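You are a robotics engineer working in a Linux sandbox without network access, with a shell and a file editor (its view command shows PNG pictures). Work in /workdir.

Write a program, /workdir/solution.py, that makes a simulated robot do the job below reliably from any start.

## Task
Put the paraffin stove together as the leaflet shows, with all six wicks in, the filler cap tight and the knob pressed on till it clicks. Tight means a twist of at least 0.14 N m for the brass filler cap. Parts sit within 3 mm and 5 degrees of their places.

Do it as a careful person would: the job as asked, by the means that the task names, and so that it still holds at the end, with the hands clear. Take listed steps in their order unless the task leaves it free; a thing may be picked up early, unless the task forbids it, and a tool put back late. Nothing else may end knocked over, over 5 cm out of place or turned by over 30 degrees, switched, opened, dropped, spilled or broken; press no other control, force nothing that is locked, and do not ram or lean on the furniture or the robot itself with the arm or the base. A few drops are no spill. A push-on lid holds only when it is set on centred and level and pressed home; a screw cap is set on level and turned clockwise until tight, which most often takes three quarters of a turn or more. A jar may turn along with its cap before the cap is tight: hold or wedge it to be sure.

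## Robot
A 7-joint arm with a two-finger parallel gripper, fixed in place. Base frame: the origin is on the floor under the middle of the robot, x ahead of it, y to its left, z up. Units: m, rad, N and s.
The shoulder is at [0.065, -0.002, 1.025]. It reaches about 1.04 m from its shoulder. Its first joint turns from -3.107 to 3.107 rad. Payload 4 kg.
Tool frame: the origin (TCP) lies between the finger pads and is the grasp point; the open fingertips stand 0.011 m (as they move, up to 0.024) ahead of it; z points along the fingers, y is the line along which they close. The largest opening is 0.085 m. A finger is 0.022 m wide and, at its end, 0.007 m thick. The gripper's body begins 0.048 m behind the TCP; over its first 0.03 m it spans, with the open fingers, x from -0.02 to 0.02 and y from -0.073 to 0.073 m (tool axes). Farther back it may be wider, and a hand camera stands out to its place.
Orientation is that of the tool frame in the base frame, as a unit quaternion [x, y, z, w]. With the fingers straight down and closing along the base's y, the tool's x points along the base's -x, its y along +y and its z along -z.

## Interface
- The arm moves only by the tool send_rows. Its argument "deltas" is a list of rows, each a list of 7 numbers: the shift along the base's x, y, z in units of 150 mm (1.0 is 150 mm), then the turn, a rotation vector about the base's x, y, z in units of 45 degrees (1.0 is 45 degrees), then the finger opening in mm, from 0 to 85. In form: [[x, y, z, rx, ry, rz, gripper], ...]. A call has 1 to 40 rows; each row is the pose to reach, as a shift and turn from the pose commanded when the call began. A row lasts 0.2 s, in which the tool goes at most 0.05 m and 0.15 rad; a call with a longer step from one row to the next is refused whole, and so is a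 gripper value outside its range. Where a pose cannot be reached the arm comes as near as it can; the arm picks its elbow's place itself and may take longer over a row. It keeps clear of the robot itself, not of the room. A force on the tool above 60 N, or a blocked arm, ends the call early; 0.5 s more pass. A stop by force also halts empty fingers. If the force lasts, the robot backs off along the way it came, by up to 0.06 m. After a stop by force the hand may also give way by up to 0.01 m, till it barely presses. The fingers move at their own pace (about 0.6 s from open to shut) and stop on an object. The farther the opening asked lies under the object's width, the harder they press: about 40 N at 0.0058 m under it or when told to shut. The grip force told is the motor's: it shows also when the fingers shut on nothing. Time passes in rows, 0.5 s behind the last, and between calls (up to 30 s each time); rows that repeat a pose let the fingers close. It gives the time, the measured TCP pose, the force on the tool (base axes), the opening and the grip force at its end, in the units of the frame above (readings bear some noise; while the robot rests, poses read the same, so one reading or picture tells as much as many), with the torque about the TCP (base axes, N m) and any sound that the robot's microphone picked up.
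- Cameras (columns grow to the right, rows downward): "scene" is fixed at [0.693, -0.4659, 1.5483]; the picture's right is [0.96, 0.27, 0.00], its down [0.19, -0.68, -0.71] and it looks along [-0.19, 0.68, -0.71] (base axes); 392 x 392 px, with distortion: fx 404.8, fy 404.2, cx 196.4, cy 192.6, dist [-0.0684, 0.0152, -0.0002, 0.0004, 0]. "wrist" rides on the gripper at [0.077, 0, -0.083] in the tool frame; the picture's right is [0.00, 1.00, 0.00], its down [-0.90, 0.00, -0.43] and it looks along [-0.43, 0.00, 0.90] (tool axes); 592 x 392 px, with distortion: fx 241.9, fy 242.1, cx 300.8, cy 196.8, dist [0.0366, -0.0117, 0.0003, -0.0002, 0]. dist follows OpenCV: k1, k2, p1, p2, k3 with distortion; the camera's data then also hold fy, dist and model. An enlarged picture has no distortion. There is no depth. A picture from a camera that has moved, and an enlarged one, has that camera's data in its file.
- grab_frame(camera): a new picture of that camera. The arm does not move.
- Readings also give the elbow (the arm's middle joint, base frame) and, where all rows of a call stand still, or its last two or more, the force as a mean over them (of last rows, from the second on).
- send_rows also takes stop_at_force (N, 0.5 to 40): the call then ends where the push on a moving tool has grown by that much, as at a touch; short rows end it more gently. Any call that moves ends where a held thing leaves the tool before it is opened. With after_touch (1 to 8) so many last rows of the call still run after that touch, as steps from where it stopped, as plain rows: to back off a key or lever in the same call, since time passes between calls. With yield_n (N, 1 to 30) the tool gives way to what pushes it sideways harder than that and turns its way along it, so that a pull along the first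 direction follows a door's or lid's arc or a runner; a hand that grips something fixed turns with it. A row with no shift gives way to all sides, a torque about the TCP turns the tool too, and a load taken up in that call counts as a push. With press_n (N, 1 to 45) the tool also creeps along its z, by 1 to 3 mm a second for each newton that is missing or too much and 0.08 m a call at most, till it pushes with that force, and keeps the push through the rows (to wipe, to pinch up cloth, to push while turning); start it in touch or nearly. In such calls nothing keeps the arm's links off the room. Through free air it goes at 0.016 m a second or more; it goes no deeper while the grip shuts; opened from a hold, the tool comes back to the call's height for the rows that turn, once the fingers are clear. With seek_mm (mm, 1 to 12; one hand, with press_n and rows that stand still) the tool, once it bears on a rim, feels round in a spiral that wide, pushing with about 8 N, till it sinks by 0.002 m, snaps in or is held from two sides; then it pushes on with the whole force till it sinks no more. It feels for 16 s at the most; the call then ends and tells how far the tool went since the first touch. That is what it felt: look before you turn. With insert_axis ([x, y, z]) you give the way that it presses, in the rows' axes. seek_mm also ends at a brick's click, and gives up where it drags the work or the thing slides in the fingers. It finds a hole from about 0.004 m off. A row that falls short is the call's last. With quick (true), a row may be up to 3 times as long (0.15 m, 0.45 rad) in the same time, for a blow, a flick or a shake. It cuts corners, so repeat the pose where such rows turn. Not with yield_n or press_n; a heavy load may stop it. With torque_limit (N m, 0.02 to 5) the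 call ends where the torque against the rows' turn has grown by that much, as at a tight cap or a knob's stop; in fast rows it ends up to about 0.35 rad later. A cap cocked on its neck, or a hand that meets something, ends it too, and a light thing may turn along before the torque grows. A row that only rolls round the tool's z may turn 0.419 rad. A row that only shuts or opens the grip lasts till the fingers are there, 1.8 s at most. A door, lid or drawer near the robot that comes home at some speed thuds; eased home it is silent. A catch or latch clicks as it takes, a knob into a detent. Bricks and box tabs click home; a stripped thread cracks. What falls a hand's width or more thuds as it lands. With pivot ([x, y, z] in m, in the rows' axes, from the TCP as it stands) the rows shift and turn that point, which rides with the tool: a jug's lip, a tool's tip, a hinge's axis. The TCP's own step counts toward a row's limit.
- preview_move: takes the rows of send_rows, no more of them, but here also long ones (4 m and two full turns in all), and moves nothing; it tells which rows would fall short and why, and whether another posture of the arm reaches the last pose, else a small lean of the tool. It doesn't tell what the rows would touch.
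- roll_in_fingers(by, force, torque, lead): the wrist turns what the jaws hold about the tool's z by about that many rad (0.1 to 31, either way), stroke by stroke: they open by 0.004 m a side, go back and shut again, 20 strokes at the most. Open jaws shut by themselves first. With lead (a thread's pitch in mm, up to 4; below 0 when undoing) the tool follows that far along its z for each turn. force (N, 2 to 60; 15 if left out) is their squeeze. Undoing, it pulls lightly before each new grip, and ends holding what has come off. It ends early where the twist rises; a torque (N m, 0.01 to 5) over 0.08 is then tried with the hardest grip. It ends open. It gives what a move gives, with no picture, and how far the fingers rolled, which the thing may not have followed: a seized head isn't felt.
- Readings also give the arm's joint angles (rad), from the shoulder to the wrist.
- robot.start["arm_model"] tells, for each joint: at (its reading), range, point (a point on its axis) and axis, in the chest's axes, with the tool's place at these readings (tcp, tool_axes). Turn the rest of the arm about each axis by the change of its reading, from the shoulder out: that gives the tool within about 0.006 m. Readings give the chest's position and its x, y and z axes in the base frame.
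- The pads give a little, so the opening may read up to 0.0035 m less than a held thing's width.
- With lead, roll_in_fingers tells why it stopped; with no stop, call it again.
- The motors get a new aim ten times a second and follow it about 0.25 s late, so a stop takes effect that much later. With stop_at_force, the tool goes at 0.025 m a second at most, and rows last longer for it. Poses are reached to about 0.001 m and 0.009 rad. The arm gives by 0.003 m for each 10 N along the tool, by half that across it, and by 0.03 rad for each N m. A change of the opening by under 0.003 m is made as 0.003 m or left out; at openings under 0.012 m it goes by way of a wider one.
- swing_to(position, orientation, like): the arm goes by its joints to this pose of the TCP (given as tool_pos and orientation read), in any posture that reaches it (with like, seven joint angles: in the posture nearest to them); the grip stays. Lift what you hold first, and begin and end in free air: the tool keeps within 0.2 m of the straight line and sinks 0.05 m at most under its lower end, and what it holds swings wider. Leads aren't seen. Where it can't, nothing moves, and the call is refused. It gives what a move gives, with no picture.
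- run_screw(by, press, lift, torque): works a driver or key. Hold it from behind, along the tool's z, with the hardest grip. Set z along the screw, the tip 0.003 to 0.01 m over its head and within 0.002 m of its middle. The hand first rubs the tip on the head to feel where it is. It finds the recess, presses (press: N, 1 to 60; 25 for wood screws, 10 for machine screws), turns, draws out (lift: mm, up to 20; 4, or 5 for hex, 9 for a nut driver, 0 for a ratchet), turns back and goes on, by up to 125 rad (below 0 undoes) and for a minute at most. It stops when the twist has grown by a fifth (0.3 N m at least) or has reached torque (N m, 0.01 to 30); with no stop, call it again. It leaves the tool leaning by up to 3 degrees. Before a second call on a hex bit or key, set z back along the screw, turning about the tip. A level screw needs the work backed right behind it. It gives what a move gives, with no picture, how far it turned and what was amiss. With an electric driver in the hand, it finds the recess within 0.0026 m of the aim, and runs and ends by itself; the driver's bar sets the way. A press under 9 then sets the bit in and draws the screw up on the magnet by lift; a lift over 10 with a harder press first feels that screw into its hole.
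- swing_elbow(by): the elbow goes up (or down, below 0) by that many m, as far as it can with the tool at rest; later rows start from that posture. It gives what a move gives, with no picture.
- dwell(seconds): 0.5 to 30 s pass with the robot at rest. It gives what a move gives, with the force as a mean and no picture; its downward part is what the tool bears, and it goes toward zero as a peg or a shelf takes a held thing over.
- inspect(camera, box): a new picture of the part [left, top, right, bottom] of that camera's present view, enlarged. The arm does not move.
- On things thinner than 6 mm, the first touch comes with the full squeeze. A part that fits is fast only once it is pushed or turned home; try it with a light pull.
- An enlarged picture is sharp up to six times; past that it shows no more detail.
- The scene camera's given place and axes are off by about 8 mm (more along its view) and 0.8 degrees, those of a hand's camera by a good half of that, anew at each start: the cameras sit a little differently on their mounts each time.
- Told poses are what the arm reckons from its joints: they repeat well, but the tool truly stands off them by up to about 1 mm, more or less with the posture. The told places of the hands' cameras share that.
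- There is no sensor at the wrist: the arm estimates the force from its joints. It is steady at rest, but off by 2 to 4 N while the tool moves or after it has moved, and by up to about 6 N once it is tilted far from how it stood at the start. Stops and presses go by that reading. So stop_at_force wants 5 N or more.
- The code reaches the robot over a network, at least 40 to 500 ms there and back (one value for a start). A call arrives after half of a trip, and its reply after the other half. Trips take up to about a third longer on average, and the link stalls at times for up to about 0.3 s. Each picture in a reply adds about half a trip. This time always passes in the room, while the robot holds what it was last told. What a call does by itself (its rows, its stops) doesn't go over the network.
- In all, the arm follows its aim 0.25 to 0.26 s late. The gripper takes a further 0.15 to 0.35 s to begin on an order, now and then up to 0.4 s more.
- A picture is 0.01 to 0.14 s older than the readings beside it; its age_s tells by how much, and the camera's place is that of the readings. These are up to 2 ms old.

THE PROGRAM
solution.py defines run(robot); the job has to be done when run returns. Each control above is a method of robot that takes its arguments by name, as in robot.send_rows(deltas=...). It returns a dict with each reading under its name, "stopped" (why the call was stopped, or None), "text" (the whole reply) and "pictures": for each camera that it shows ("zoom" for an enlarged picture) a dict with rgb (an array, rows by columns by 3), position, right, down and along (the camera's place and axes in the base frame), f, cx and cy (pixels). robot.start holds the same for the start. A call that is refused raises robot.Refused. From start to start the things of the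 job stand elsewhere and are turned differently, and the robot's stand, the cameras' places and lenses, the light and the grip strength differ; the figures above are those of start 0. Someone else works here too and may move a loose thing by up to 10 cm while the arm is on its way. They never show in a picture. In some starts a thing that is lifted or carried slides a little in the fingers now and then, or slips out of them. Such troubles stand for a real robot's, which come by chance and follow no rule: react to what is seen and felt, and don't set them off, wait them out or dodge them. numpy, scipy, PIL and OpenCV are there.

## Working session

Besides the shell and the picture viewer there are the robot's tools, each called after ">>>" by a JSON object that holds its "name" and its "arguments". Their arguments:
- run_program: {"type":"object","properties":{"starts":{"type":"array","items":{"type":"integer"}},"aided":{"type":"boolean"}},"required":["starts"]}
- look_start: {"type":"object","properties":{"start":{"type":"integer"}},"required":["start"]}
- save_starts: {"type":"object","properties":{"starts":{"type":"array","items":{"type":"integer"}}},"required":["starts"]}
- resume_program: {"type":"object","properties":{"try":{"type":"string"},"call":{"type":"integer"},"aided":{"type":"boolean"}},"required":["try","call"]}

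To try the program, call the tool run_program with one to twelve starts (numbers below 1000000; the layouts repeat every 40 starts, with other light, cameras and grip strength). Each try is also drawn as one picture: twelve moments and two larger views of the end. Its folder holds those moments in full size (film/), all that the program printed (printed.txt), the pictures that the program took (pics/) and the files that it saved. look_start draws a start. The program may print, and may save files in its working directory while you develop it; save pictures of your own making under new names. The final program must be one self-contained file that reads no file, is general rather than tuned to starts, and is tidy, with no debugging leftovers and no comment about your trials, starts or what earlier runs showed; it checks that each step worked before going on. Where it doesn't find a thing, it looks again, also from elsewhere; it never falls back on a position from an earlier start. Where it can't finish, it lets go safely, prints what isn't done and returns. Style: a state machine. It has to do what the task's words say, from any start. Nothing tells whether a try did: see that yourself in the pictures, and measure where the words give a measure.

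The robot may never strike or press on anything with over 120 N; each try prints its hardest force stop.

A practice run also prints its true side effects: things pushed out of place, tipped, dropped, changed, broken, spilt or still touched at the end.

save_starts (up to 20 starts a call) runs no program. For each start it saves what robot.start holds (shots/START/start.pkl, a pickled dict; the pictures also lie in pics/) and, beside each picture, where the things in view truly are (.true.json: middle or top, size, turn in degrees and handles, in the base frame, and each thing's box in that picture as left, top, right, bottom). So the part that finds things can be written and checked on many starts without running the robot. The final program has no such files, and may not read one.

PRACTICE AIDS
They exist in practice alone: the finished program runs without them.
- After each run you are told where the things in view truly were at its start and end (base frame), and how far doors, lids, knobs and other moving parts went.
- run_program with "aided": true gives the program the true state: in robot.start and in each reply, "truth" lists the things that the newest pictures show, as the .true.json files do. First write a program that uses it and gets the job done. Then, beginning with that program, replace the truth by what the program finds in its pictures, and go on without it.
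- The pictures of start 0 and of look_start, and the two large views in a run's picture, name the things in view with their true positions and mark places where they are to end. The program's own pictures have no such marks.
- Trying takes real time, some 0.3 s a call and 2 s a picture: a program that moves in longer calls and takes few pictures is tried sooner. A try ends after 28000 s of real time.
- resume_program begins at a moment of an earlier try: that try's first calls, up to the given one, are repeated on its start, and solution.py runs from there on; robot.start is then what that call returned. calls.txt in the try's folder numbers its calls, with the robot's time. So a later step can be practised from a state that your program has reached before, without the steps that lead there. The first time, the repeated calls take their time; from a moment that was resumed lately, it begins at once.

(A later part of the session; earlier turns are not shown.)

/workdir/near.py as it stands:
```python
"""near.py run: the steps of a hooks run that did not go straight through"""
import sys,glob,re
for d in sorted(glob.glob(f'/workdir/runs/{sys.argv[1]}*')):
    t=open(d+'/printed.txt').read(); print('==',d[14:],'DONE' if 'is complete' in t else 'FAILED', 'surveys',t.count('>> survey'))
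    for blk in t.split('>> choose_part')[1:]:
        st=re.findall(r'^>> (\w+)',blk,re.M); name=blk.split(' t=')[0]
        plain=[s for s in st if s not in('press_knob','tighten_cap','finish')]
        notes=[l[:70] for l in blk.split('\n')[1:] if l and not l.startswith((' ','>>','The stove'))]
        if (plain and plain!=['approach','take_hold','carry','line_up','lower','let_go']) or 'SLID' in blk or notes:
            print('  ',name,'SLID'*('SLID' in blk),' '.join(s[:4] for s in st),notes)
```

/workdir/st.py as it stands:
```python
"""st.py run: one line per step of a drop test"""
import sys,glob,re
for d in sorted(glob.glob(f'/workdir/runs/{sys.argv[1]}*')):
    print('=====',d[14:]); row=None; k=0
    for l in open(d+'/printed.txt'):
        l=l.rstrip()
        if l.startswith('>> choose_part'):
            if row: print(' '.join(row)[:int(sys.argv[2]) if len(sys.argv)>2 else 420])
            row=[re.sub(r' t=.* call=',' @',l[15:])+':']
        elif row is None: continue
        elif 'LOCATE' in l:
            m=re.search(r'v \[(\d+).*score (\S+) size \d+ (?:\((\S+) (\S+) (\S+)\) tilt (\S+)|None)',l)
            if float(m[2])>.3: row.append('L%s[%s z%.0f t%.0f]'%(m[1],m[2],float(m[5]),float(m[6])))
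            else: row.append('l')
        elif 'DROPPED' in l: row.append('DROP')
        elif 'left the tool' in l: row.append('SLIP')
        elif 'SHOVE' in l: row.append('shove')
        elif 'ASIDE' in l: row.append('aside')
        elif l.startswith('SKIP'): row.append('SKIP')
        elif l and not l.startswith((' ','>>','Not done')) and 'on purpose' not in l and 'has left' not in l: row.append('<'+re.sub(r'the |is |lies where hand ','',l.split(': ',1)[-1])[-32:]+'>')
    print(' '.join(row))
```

```bash
cd /workdir; ls; cat mk.sh; wc -l src/*.py solution.py
```

```text
an.py
dev.py
exp
mk.sh
near.py
pics
prof.py
replay.py
runs
seq.py
shots
show.py
slips.py
solution.py
src
src_v1
src_v10
src_v2
src_v3
src_v4
src_v5
src_v6
src_v7
src_v8
src_v9
st.py
start0
sub.py
t1.py
t10.py
t11.py
t12.py
t13.py
t14.py
t15.py
t16.py
t17.py
t18.py
t19.py
t2.py
t20.py
t21.py
t22.py
t23.py
t24.py
t25.py
t26.py
t27.py
t28.py
t29.py
t3.py
t30.py
t31.py
t32.py
t33.py
t34.py
t35.py
t36.py
t37.py
t38.py
t39.py
t4.py
t40.py
t41.py
t42.py
t43.py
t44.py
t45.py
t46.py
t47.py
t48.py
t49.py
t5.py
t50.py
t51.py
t52.py
t53.py
t54.py
t55.py
t56.py
t57.py
t58.py
t59.py
t6.py
t60.py
t61.py
t62.py
t63.py
t64.py
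t65.py
t66.py
t67.py
t68.py
t69.py
t7.py
t70.py
t71.py
t72.py
t73.py
t74.py
t75.py
t76.py
t77.py
t78.py
t8.py
t80.py
t81.py
t82.py
t83.py
t84.py
t85.py
t86.py
t87.py
t88.py
t89.py
t9.py
tmp
tools.py
#!/bin/bash
cd /workdir; cat src/*.py "$@" > solution.py; python -c "import solution"
    22 src/a_head.py
   178 src/b_geom.py
   335 src/c_shapes.py
   368 src/d_view.py
   249 src/e_arm.py
   475 src/f_room.py
   431 src/g_eyes.py
   417 src/h_job.py
  2619 solution.py
  5094 total
```

```bash
cd /workdir; python near.py 042 2>&1 | tail -80; python st.py 042 2>&1 | tail -40
```

```text
== 042_start248 DONE surveys 1
    wick  appr take carr reco sear appr take carr line lowe let_ ['carry: dropped on purpose']
    wick  appr take carr reco sear give ['carry: dropped on purpose', 'search: the wick is not to be seen', 'SKIPPING wick', 'Not done: wick, wick, inner sleeve, outer sleeve, chimney, leg, leg, l']
    wick  appr take carr line lowe let_ reco sear ['let_go: the wick is not seen on its seat']
    leg  appr take carr reco sear appr take carr set_ sear appr take carr line lowe let_ ['carry: dropped on purpose']
    leg  appr take carr reco sear appr take carr set_ sear appr take carr line lowe let_ ['carry: dropped on purpose']
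    leg  appr reco sear appr take carr reco sear appr take carr line lowe let_ ['approach: the leg is not where it was', 'carry: dropped on purpose']
    top ring  appr take carr carr line lowe let_ []
    pan support SLID appr take carr carr line carr line lowe let_ []
== 042_start252 DONE surveys 1
    wick  appr take carr reco sear appr take carr line lowe let_ ['carry: dropped on purpose']
    wick  appr take carr reco sear appr take carr line lowe let_ ['carry: dropped on purpose']
    outer sleeve SLID appr take carr line lowe let_ []
    leg  appr take carr reco sear appr take carr line lowe let_ ['carry: dropped on purpose']
    leg SLID appr take carr reco sear appr take carr line lowe let_ ['carry: dropped on purpose']
    leg  appr take carr reco sear appr take carr line lowe let_ ['carry: dropped on purpose']
== 042_start255 DONE surveys 1
    wick  appr take carr reco sear appr take carr line lowe let_ ['carry: dropped on purpose']
    wick  appr take carr reco sear appr take carr line lowe let_ ['carry: dropped on purpose']
    leg  appr take carr reco sear appr take carr set_ sear appr take carr line lowe let_ ['carry: dropped on purpose']
    leg SLID appr take carr reco sear appr take carr carr set_ sear appr take carr line lowe let_ ['carry: dropped on purpose']
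    leg  appr take carr reco sear appr take carr line lowe let_ ['carry: dropped on purpose']
    top ring  appr take carr carr line lowe let_ []
== 042_start257 DONE surveys 1
    wick SLID appr take carr reco sear appr take carr set_ sear appr take carr line lowe let_ ['carry: dropped on purpose']
    wick  appr take carr reco sear appr take carr line lowe let_ ['carry: dropped on purpose']
    chimney SLID appr take carr reco sear appr take carr carr line lowe let_ ['carry: the part has left the fingers']
    leg  appr take carr reco sear appr take carr line lowe let_ ['carry: dropped on purpose']
    leg SLID appr take carr reco sear appr take carr set_ sear appr take carr carr line lowe let_ ['carry: dropped on purpose']
    leg  appr take carr reco sear appr take carr line lowe let_ ['carry: dropped on purpose']
    top ring SLID appr take carr line carr line lowe let_ []
leg @491: DROP L206[0.73 z6 t89]
top ring @546:
pan support @568:
 @591: <The stove complete.>
===== 042_start255
knob @36:
filler cap @68:
wick @98:
wick @120: DROP L59[0.77 z90 t90]
wick @177:
wick @201:
wick @223: DROP L99[0.56 z-0 t0]
wick @280:
inner sleeve @302:
outer sleeve @324:
chimney @345:
leg @367: DROP L159[0.70 z6 t89] aside L169[0.71 z6 t89]
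leg @461: DROP L188[0.65 z6 t89] aside aside L199[0.71 z6 t89]
leg @553: DROP L219[0.72 z6 t89]
top ring @610:
pan support @634:
 @656: <The stove complete.>
===== 042_start257
knob @36:
filler cap @70:
wick @104:
wick @127: DROP L62[0.68 z59 t90] aside L72[0.72 z5 t90]
wick @213:
wick @235:
wick @257: DROP L112[0.48 z0 t0]
wick @311:
inner sleeve @334:
outer sleeve @357:
chimney @378: SLIP L161[0.72 z59 t90]
leg @433: DROP L181[0.66 z5 t0]
leg @487: DROP L200[0.68 z6 t89] aside L210[0.70 z6 t89]
leg @581: DROP L230[0.64 z6 t89]
top ring @637:
pan support @665:
 @687: <The stove complete.>
```

```bash
cd /workdir; ./mk.sh; cp solution.py tmp/final_v2a.py; cp -r src src_v11; cat src/h_job.py
```

```text
# ---------------------------------------------------------------- the job

CAP_TORQUE, CAP_LEAD = 0.25, 2.0    # N m, mm
MOST_TRIES = 16                     # for one step


class Hopeless(Exception):
    """The job cannot be finished."""


class Job:
    """The state machine. Each state is a method that gives the next state, or None at the end."""

    def __init__(self, robot):
        self.robot = robot
        self.arm, self.room = Arm(robot), Room()
        self.eyes = Eyes(self.arm, self.room)
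        self.surveys = self.steps_done = 0
        self.part = self.grip = None
        self.waiting = None     # the step's own part, while another one is taken out of its way
        self.gripped = None     # the part's pose in the tool's frame when it was gripped, or after it last slid
        self.held = None        # the same, as last measured
        self.former_holds = []  # the same, before each time that it has seemed to shift
        self.misled = False     # whether the pictures of the part in the hand contradict one another
        self.tries = self.detours = self.misses = 0
        self.failed = []        # tool poses that have gone wrong in this step
        self.phantoms = []      # places where the part has seemed to be in this step, but was not
        self.target = None      # the tool pose that the hand is on its way to
        self.trouble = None

    @property
    def step(self):
        return STEPS[self.steps_done]

    def run(self):
        state = self.find_tank
        while state:
            try:
                state = state()
            except (Trouble, self.robot.Refused) as trouble:
                print(f"{state.__name__}: {trouble}")
                self.trouble, state = trouble, self.again(self.recover)
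            except Hopeless as reason:
                print(f"{state.__name__}: {reason}")
                state = self.give_up

    def again(self, state):
        """The state with which to try once more, unless the step has been tried too often."""
        self.tries += 1
        return state if self.tries < MOST_TRIES else self.give_up

    def planner(self):
        return Planner(self.room, self.part, None if self.waiting else self.step, self.failed, self.detours)

    # ---- finding the things

    def find_tank(self):
        arm, eyes, room = self.arm, self.eyes, self.room
        room.tank.pose = None
        arm.move(within_reach(moved(arm.tool, UP * max(room.table + 0.42 - arm.tool[2, 3], 0))))
        all_round = [at_height(SHOULDER + 0.55 * compass(angle * DEG), room.table) for angle in (45, 0, 90, -45, -90)]
        for place in eyes.green_places(arm.scene()) + all_round:
            arm.swing_to(viewpoint(place, 0.42, azimuth_of(place), arm, room))
            room.tank.pose = eyes.spot_tank()
            if room.tank.pose is not None and eyes.calibrate():
                return self.survey
        raise Hopeless("the tank is not to be seen")

    def survey(self):
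        room = self.room
        self.eyes.survey(self.surveys)
        self.surveys += 1
        missing = any(thing.pose is None for thing in (room.rack, *room.parts))
        return self.survey if missing and self.surveys < 3 else self.choose_part

    def choose_part(self):
        """Takes up the next step."""
        room = self.room
        self.tries, self.detours, self.failed, self.phantoms, self.waiting = 0, 0, [], [], None
        if self.steps_done == len(STEPS):
            return self.finish
        for part in room.seated():
            if part.step is self.step:
                self.part = part
                return self.fasten
        self.part = self.easiest_part()
        return self.search if self.part.pose is None else self.approach

    def easiest_part(self):
        """The step's part that is nearest the stove. One that lies flat and well clear is kept for a near seat."""
        def effort(part):
            if part.pose is None:
                return np.inf
            distance = flat_distance(part.middle, self.room.tank.middle)
            return distance + (distance > 0.2 and part.middle[2] < self.room.table + 0.012)

        return min(self.room.loose(self.step.kind), key=effort)

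    def search(self):
        """Finds a part that is not where it was thought to be."""
        room, part = self.room, self.part
        if part.base is room.rack and self.eyes.follow_rack():
            return self.approach
        part.lose()
        self.eyes.find_stove()
        if not self.eyes.search(part, self.phantoms):
            raise Hopeless(f"the {part.kind.name} is not to be seen")
        for step in room.open_steps(part.kind):
            if room.is_on_seat(part.pose, step):
                part.base, part.step = room.tank, step
                return self.fasten if step is self.step else self.choose_part
        if flat_distance(part.middle, room.tank.middle) < 0.1 and part.middle[2] > room.table + 0.05:
            part.base = room.tank
        self.part = part if self.waiting else self.easiest_part()
        return self.approach

    # ---- taking a part to its seat

    def approach(self):
        """Goes to the part, and measures it from high above and from near by."""
        arm, eyes, part = self.arm, self.eyes, self.part
        self.grip = self.planner().best_grip()[1]
        if self.grip is None:
            return self.make_room
        self.target, on_part = self.grip.tool, inverse(part.pose) @ self.grip.tool
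        arm.opening = self.grip.opening
        eyes.cruise_over(drawn_back(self.target, 0.045))
        if eyes.measure_loose(part):
            arm.move(drawn_back(part.pose @ on_part, 0.045), step=0.018)
            if eyes.measure_loose(part):
                self.target = part.pose @ on_part
                return self.take_hold
        raise NotThere(f"the {part.kind.name} is not where it was")

    def make_room(self):
        """Frees a part that the hand cannot get at: another that stands round it is set aside, or it is shoved."""
        part = self.part
        around = [other for other in self.room.loose() if other is not part and other.pose is not None
                  and flat_distance(other.middle, part.middle) < 0.75 * other.shape.extent - part.shape.extent / 2]
        if around and not self.waiting:
            self.waiting, self.part = part, around[0]
            return self.again(self.approach)
        return self.shove

    def shove(self):
        """Pushes the part with the shut fingers to where there is more room."""
        arm, tools = self.arm, self.planner().best_shove()
        if tools is None:
            raise Hopeless(f"the {self.part.kind.name} lies where the hand cannot get at it")
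        self.target, arm.opening = tools[0], 0
        self.eyes.cruise_over(drawn_back(self.target, 0.04))
        arm.move(drawn_back(self.target, 0.04), step=0.018)
        self.reach(self.target)
        arm.feel(tools[1])
        arm.move(within_reach(drawn_back(arm.tool, 0.04)), step=0.01)
        self.failed.append(self.target)
        return self.again(self.search)

    def reach(self, tool):
        """Goes gently to a pose at which the fingertips may just touch something."""
        arm = self.arm
        if arm.feel(tool, 8):
            if norm(origin(tool) - origin(arm.tool)) > 3 * MM:
                raise Trouble("the hand met something")
            arm.nudge(UP * 0.8 * MM)

    def take_hold(self):
        arm, part, tool, width = self.arm, self.part, self.target, self.grip.width
        arm.move(drawn_back(tool, 0.03))
        self.reach(tool)
        arm.set_opening(0)
        if not max(width - 3 * MM, 0.8 * MM) < arm.width < width + 3 * MM:
            raise NotThere(f"the fingers did not close on the {part.kind.name}")
        self.held = moved(inverse(arm.tool) @ tool, origin(inverse(arm.tool) @ tool) * (0, -1, 0)) @ self.grip.held
        arm.holding, arm.sounds, part.base, self.gripped, self.misses = True, [], None, self.held, 0
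        self.former_holds, self.misled = [], False
        return self.carry

    def check_hold(self):
        """Measures the part in the hand. Tells whether it still sits there about as it did.

        A part does not slide back. Once it has seemed to, its first hold is trusted till touch tells otherwise.
        """
        shape, before = self.part.shape, self.held
        if not self.misled:
            self.held, has_slid = self.eyes.measure_held(self.part, self.gripped)
            self.gripped = self.held if has_slid else self.gripped
        self.part.pose = self.arm.tool @ self.held
        if shape.apart(before, self.held) < 6 * MM:
            return True
        self.misled = any(shape.apart(former, self.held) < 3 * MM for former in self.former_holds)
        self.former_holds.append(before)
        return False

    def lift_toward(self, planner):
        """Lifts the part, and takes it toward the target till it is high enough. Gives the rest of the way."""
        arm, room, shape = self.arm, self.room, self.part.shape
        load = apply(self.held, np.vstack([shape.skin, shape.middle]))
        balls = np.vstack([hand_balls(arm.width), np.c_[load, np.full(len(load), 2 * MM)]])
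        stove_top = max(thing.skin[:, 2].max() for thing in (room.tank, *room.seated())) + 4 * MM
        columns = np.vstack([columns_over(planner.rods), [*room.tank.middle[:2], 0.16, stove_top]])
        way = route(arm.tool, self.target, balls, columns, room.table, 0.016, planner.ground)
        summit = int(np.argmax([pose[2, 3] > way[-1][2, 3] - 2 * MM for pose in way]))
        lifts = np.arange(0.02, way[0][2, 3] - arm.tool[2, 3] - 0.02, 0.02)
        arm.move(*[within_reach(moved(arm.tool, UP * lift), origin(self.held)) for lift in lifts], way[0], step=0.012)
        if summit:
            arm.move(*way[1:summit + 1], step=0.03)
        return way[summit:]

    def carry(self):
        """Takes the part over its seat or its resting place, with a look at it before it passes over the stove."""
        planner = self.planner()
        setting = (planner.best_setting(self.held, self.grip.width, aside=self.misses > 2)[1]
                   or planner.best_setting(self.held, self.grip.width)[1])
        if setting is None:
            raise Hopeless(f"there is no way to set the {self.part.kind.name} down")
        self.target = setting.tool
        way = self.lift_toward(planner)
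        if not self.check_hold():
            return self.again(self.carry)
        self.arm.travel(way, step=0.03)
        return self.line_up if setting.on_seat else self.set_down

    def tool_for(self, height):
        """The tool pose that holds the part level and straight over its seat, its foot at this height."""
        pose, seat = self.target @ self.held, self.room.seat(self.step)
        pose = turned(pose, swing(axis(pose), UP), origin(pose))
        if self.part.kind.symmetry:
            pose = turned(pose, UP * wrap(yaw(seat) - yaw(pose), self.part.kind.symmetry), origin(pose))
        return moved(pose, at_height(origin(seat), self.room.table + height) - origin(pose)) @ inverse(self.held)

    def line_up(self):
        """Brings the part just over its guide, measuring it and the stove till they agree."""
        arm, room, part, step = self.arm, self.room, self.part, self.step
        for _ in range(6):
            planned, steady = origin(room.seat(step)), self.check_hold()
            if not self.eyes.measure_stove(planned):
                raise Trouble("the tank is not where it was")
            if not steady or flat_distance(planned, origin(room.seat(step))) > 0.012:
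                return self.again(self.carry)
            wanted = self.tool_for((step.entry + 5) * MM)
            off = origin(wanted @ self.held) - origin(part.pose)
            if norm(off[:2]) < 1.2 * MM and abs(off[2]) < 4 * MM and tilt_of(part.pose) < 1.2 * DEG:
                break
            if off[2] < -6 * MM and norm(off[:2]) > 3 * MM:
                arm.move(moved(arm.tool, at_height(off, 0)), step=0.01)
            if arm.feel(wanted, 8):
                arm.rise(0.012)
        return self.lower

    def lower(self):
        """Lowers the part till it rests on its seat, or till it will slide home by itself."""
        arm, room, part, step = self.arm, self.room, self.part, self.step
        planned = (self.target @ self.held)[2, 3] - room.table
        seat = step.seat[2] * MM
        arm.feel(self.tool_for(np.clip(planned, seat + 1.5 * MM, seat + 21 * MM) if step.drop else seat - 2 * MM))
        part.pose = arm.tool @ self.held
        if part.pose[2, 3] - room.table < (step.entry - 6 if step.drop else step.seat[2] + 3.5) * MM:
            return self.let_go
        arm.rise(room.table + (step.entry + 5) * MM - part.pose[2, 3])
        self.misses, self.misled = self.misses + 1, False
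        return self.again(self.line_up if self.misses <= 2 else self.carry)

    def release(self):
        arm = self.arm
        arm.set_opening(self.grip.width + RELEASE_BY)
        arm.move(within_reach(drawn_back(arm.tool, 0.045)), step=0.01)

    def let_go(self):
        """Leaves the part on its seat and checks that it is there."""
        room, part = self.room, self.part
        self.release()
        part.pose = frame(origin(room.seat(self.step)), UP * yaw(part.pose))
        found = self.eyes.measure_seated(part)
        if found.score < STILL_THERE or not room.is_on_seat(found.pose, self.step):
            raise Trouble(f"the {part.kind.name} is not seen on its seat")
        part.pose, part.base, part.step = found.pose, room.tank, self.step
        return self.fasten

    def set_down(self):
        """Puts the part on bare table, to take a better hold of it or to have it out of the way."""
        self.arm.feel(moved(self.target, -UP * 3 * MM))
        if self.arm.tool[2, 3] > self.target[2, 3] + 8 * MM:
            raise Trouble(f"the {self.part.kind.name} met something on its way down")
        self.part.pose = self.target @ self.held
        self.release()
        self.detours += not self.waiting
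        self.part, self.waiting = self.waiting or self.part, None
        return self.again(self.search)

    # ---- making the knob and the cap fast

    def fasten(self):
        return {KNOB: self.press_knob, CAP: self.tighten_cap}.get(self.part.kind, self.step_done)

    def fast_height(self):
        return self.room.table + (self.step.seat[2] - self.step.sink) * MM

    def go_over(self, point, opening, pitches):
        """Takes the hand over a point. Gives the steepest tool pose in reach that has the fingertips there."""
        arm, room = self.arm, self.room
        rods, balls = room.obstacles(without=[self.part]), hand_balls(opening)
        tools = [hand_down(point, azimuth_of(point) + turn, pitch) @ frame(-UP * fingertip(opening))
                 for pitch, turn in product(pitches, np.arange(-90, 91, 15) * DEG)]
        choices = [(strain(tool) + strain(moved(tool, UP * 0.03)) + 10 * pitch_of(tool), tool) for tool in tools]
        self.target = cheapest(choices, lambda tool: crowding(place_balls(tool, balls), rods, room.table))[1]
        if self.target is None:
            raise Hopeless(f"the {self.part.kind.name} is out of reach")
        self.eyes.cruise_over(moved(self.target, UP * 0.03))
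        return self.target

    def press_knob(self):
        """Presses on the knob with the shut fingertips, harder and harder and always straight down, till it clicks."""
        arm, part = self.arm, self.part
        if not arm.has_heard("snap"):
            arm.opening = 0
            tool = self.go_over(apply(part.pose, UP * 18 * MM), 0, np.arange(0, 21, 4) * DEG)
            if pitch_of(tool) > DEG:
                tool = moved(tool, compass(heading_of(tool)) * 8 * MM + UP * 0.011 * np.sin(pitch_of(tool)))
            arm.move(moved(tool, UP * 0.02), moved(tool, UP * 0.004), step=0.015)
            arm.nudge(np.zeros(3))
            rest, inward = arm.force.copy(), -compass(azimuth_of(origin(tool)))
            arm.feel(moved(tool, -UP * 0.004), 5)
            for push in (8, 14, 20, 26, 32, 38, 44, 50, 50):
                if not arm.has_heard("snap"):
                    missing = UP * push - (arm.force - rest)
                    arm.nudge((-missing * (0.3, 0.3, 0.65) + inward * missing[2] * 0.1) * MM)
            arm.rise(0.05)
        if not arm.has_heard("snap"):
            raise Trouble("the knob did not click")
        part.pose[2, 3] = self.fast_height()
        return self.step_done

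    def tighten_cap(self):
        """Screws the cap down till the twist says that it is tight, and sees that it has gone home."""
        arm, part = self.arm, self.part
        width = CAP.holds[0].width * MM
        arm.opening = width + OPEN_BY
        tool = self.go_over(apply(part.pose, UP * 3 * MM), width, [0])
        arm.move(moved(tool, UP * 0.018), step=0.015)
        if arm.feel(tool, 8):
            raise Trouble("the hand met something")
        tight = arm.screw(3.5, CAP_TORQUE, CAP_LEAD)
        arm.set_opening(width + OPEN_BY)
        arm.rise(0.045)
        part.pose[2, 3] = self.fast_height()
        if not tight or not self.eyes.measure_stove():
            raise Trouble("the cap did not get tight")
        found = self.eyes.measure_seated(part, play_up=2)
        if found.score < STILL_THERE or found.pose[2, 3] > self.fast_height() + 2.5 * MM:
            raise Trouble("the cap has not gone home")
        return self.step_done

    def step_done(self):
        self.steps_done += 1
        return self.choose_part

    # ---- trouble, and the end

    def recover(self):
        """Backs away from what went wrong, and goes on with the part in the hand or looks for it again."""
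        arm, part = self.arm, self.part
        if isinstance(self.trouble, Slipped):
            part.pose = arm.tool @ self.held
        elif self.target is not None:
            self.failed.append(self.target)
        if isinstance(self.trouble, NotThere):
            self.phantoms.append(part.middle)
        if part is not None and not arm.holding and self.grip is not None:
            arm.set_opening(max(arm.opening, self.grip.width + RELEASE_BY))
            arm.follow([within_reach(drawn_back(arm.tool, 0.04))], 4 * MM, np.inf, stop_at_force=15)
        arm.rise(0.04)
        if isinstance(self.trouble, FellShort):
            arm.rise(max(self.room.table + 0.3 - arm.tool[2, 3], 0))
            arm.unwind()
        if part is None:
            return self.survey if self.surveys else self.find_tank
        self.misses, self.misled = self.misses + 1, False
        return self.carry if arm.holding else self.search

    def give_up(self):
        """Tells what is left undone, sets down what the hand holds and takes the hand clear."""
        arm = self.arm
        print("Not done:", ", ".join(step.kind.name for step in STEPS[self.steps_done:]))
        for action in (self.go_aside, self.put_down, lambda: arm.rise(0.1)):
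            try:
                action()
            except (Trouble, self.robot.Refused) as trouble:
                print(f"give_up: {trouble}")

    def go_aside(self):
        """Takes what the hand holds over bare table: in a pose in which it rests well, or else as it is held."""
        if self.arm.holding:
            planner, middle = self.planner(), apply(self.arm.tool @ self.held, self.part.shape.middle)
            setting = planner.best_setting(self.held, self.grip.width, aside=True)[1]
            _, spot = next(planner.free_spots(1))
            swung = turned(self.arm.tool, UP * wrap(azimuth_of(spot) - azimuth_of(middle)), middle)
            self.target = setting.tool if setting else moved(swung, spot + UP * self.part.shape.extent - middle)
            self.arm.move(*self.lift_toward(planner), step=0.03)

    def put_down(self):
        """Lowers what the hand holds till it rests on something, and lets go of it."""
        arm = self.arm
        if arm.holding:
            lowest = apply(arm.tool @ self.held, self.part.shape.skin)[:, 2].min()
            arm.feel(moved(arm.tool, UP * (self.room.table - 3 * MM - lowest)))
            self.release()

    def finish(self):
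        self.arm.rise(0.08)
        print("The stove is complete.")


def run(robot):
    Job(robot).run()
```

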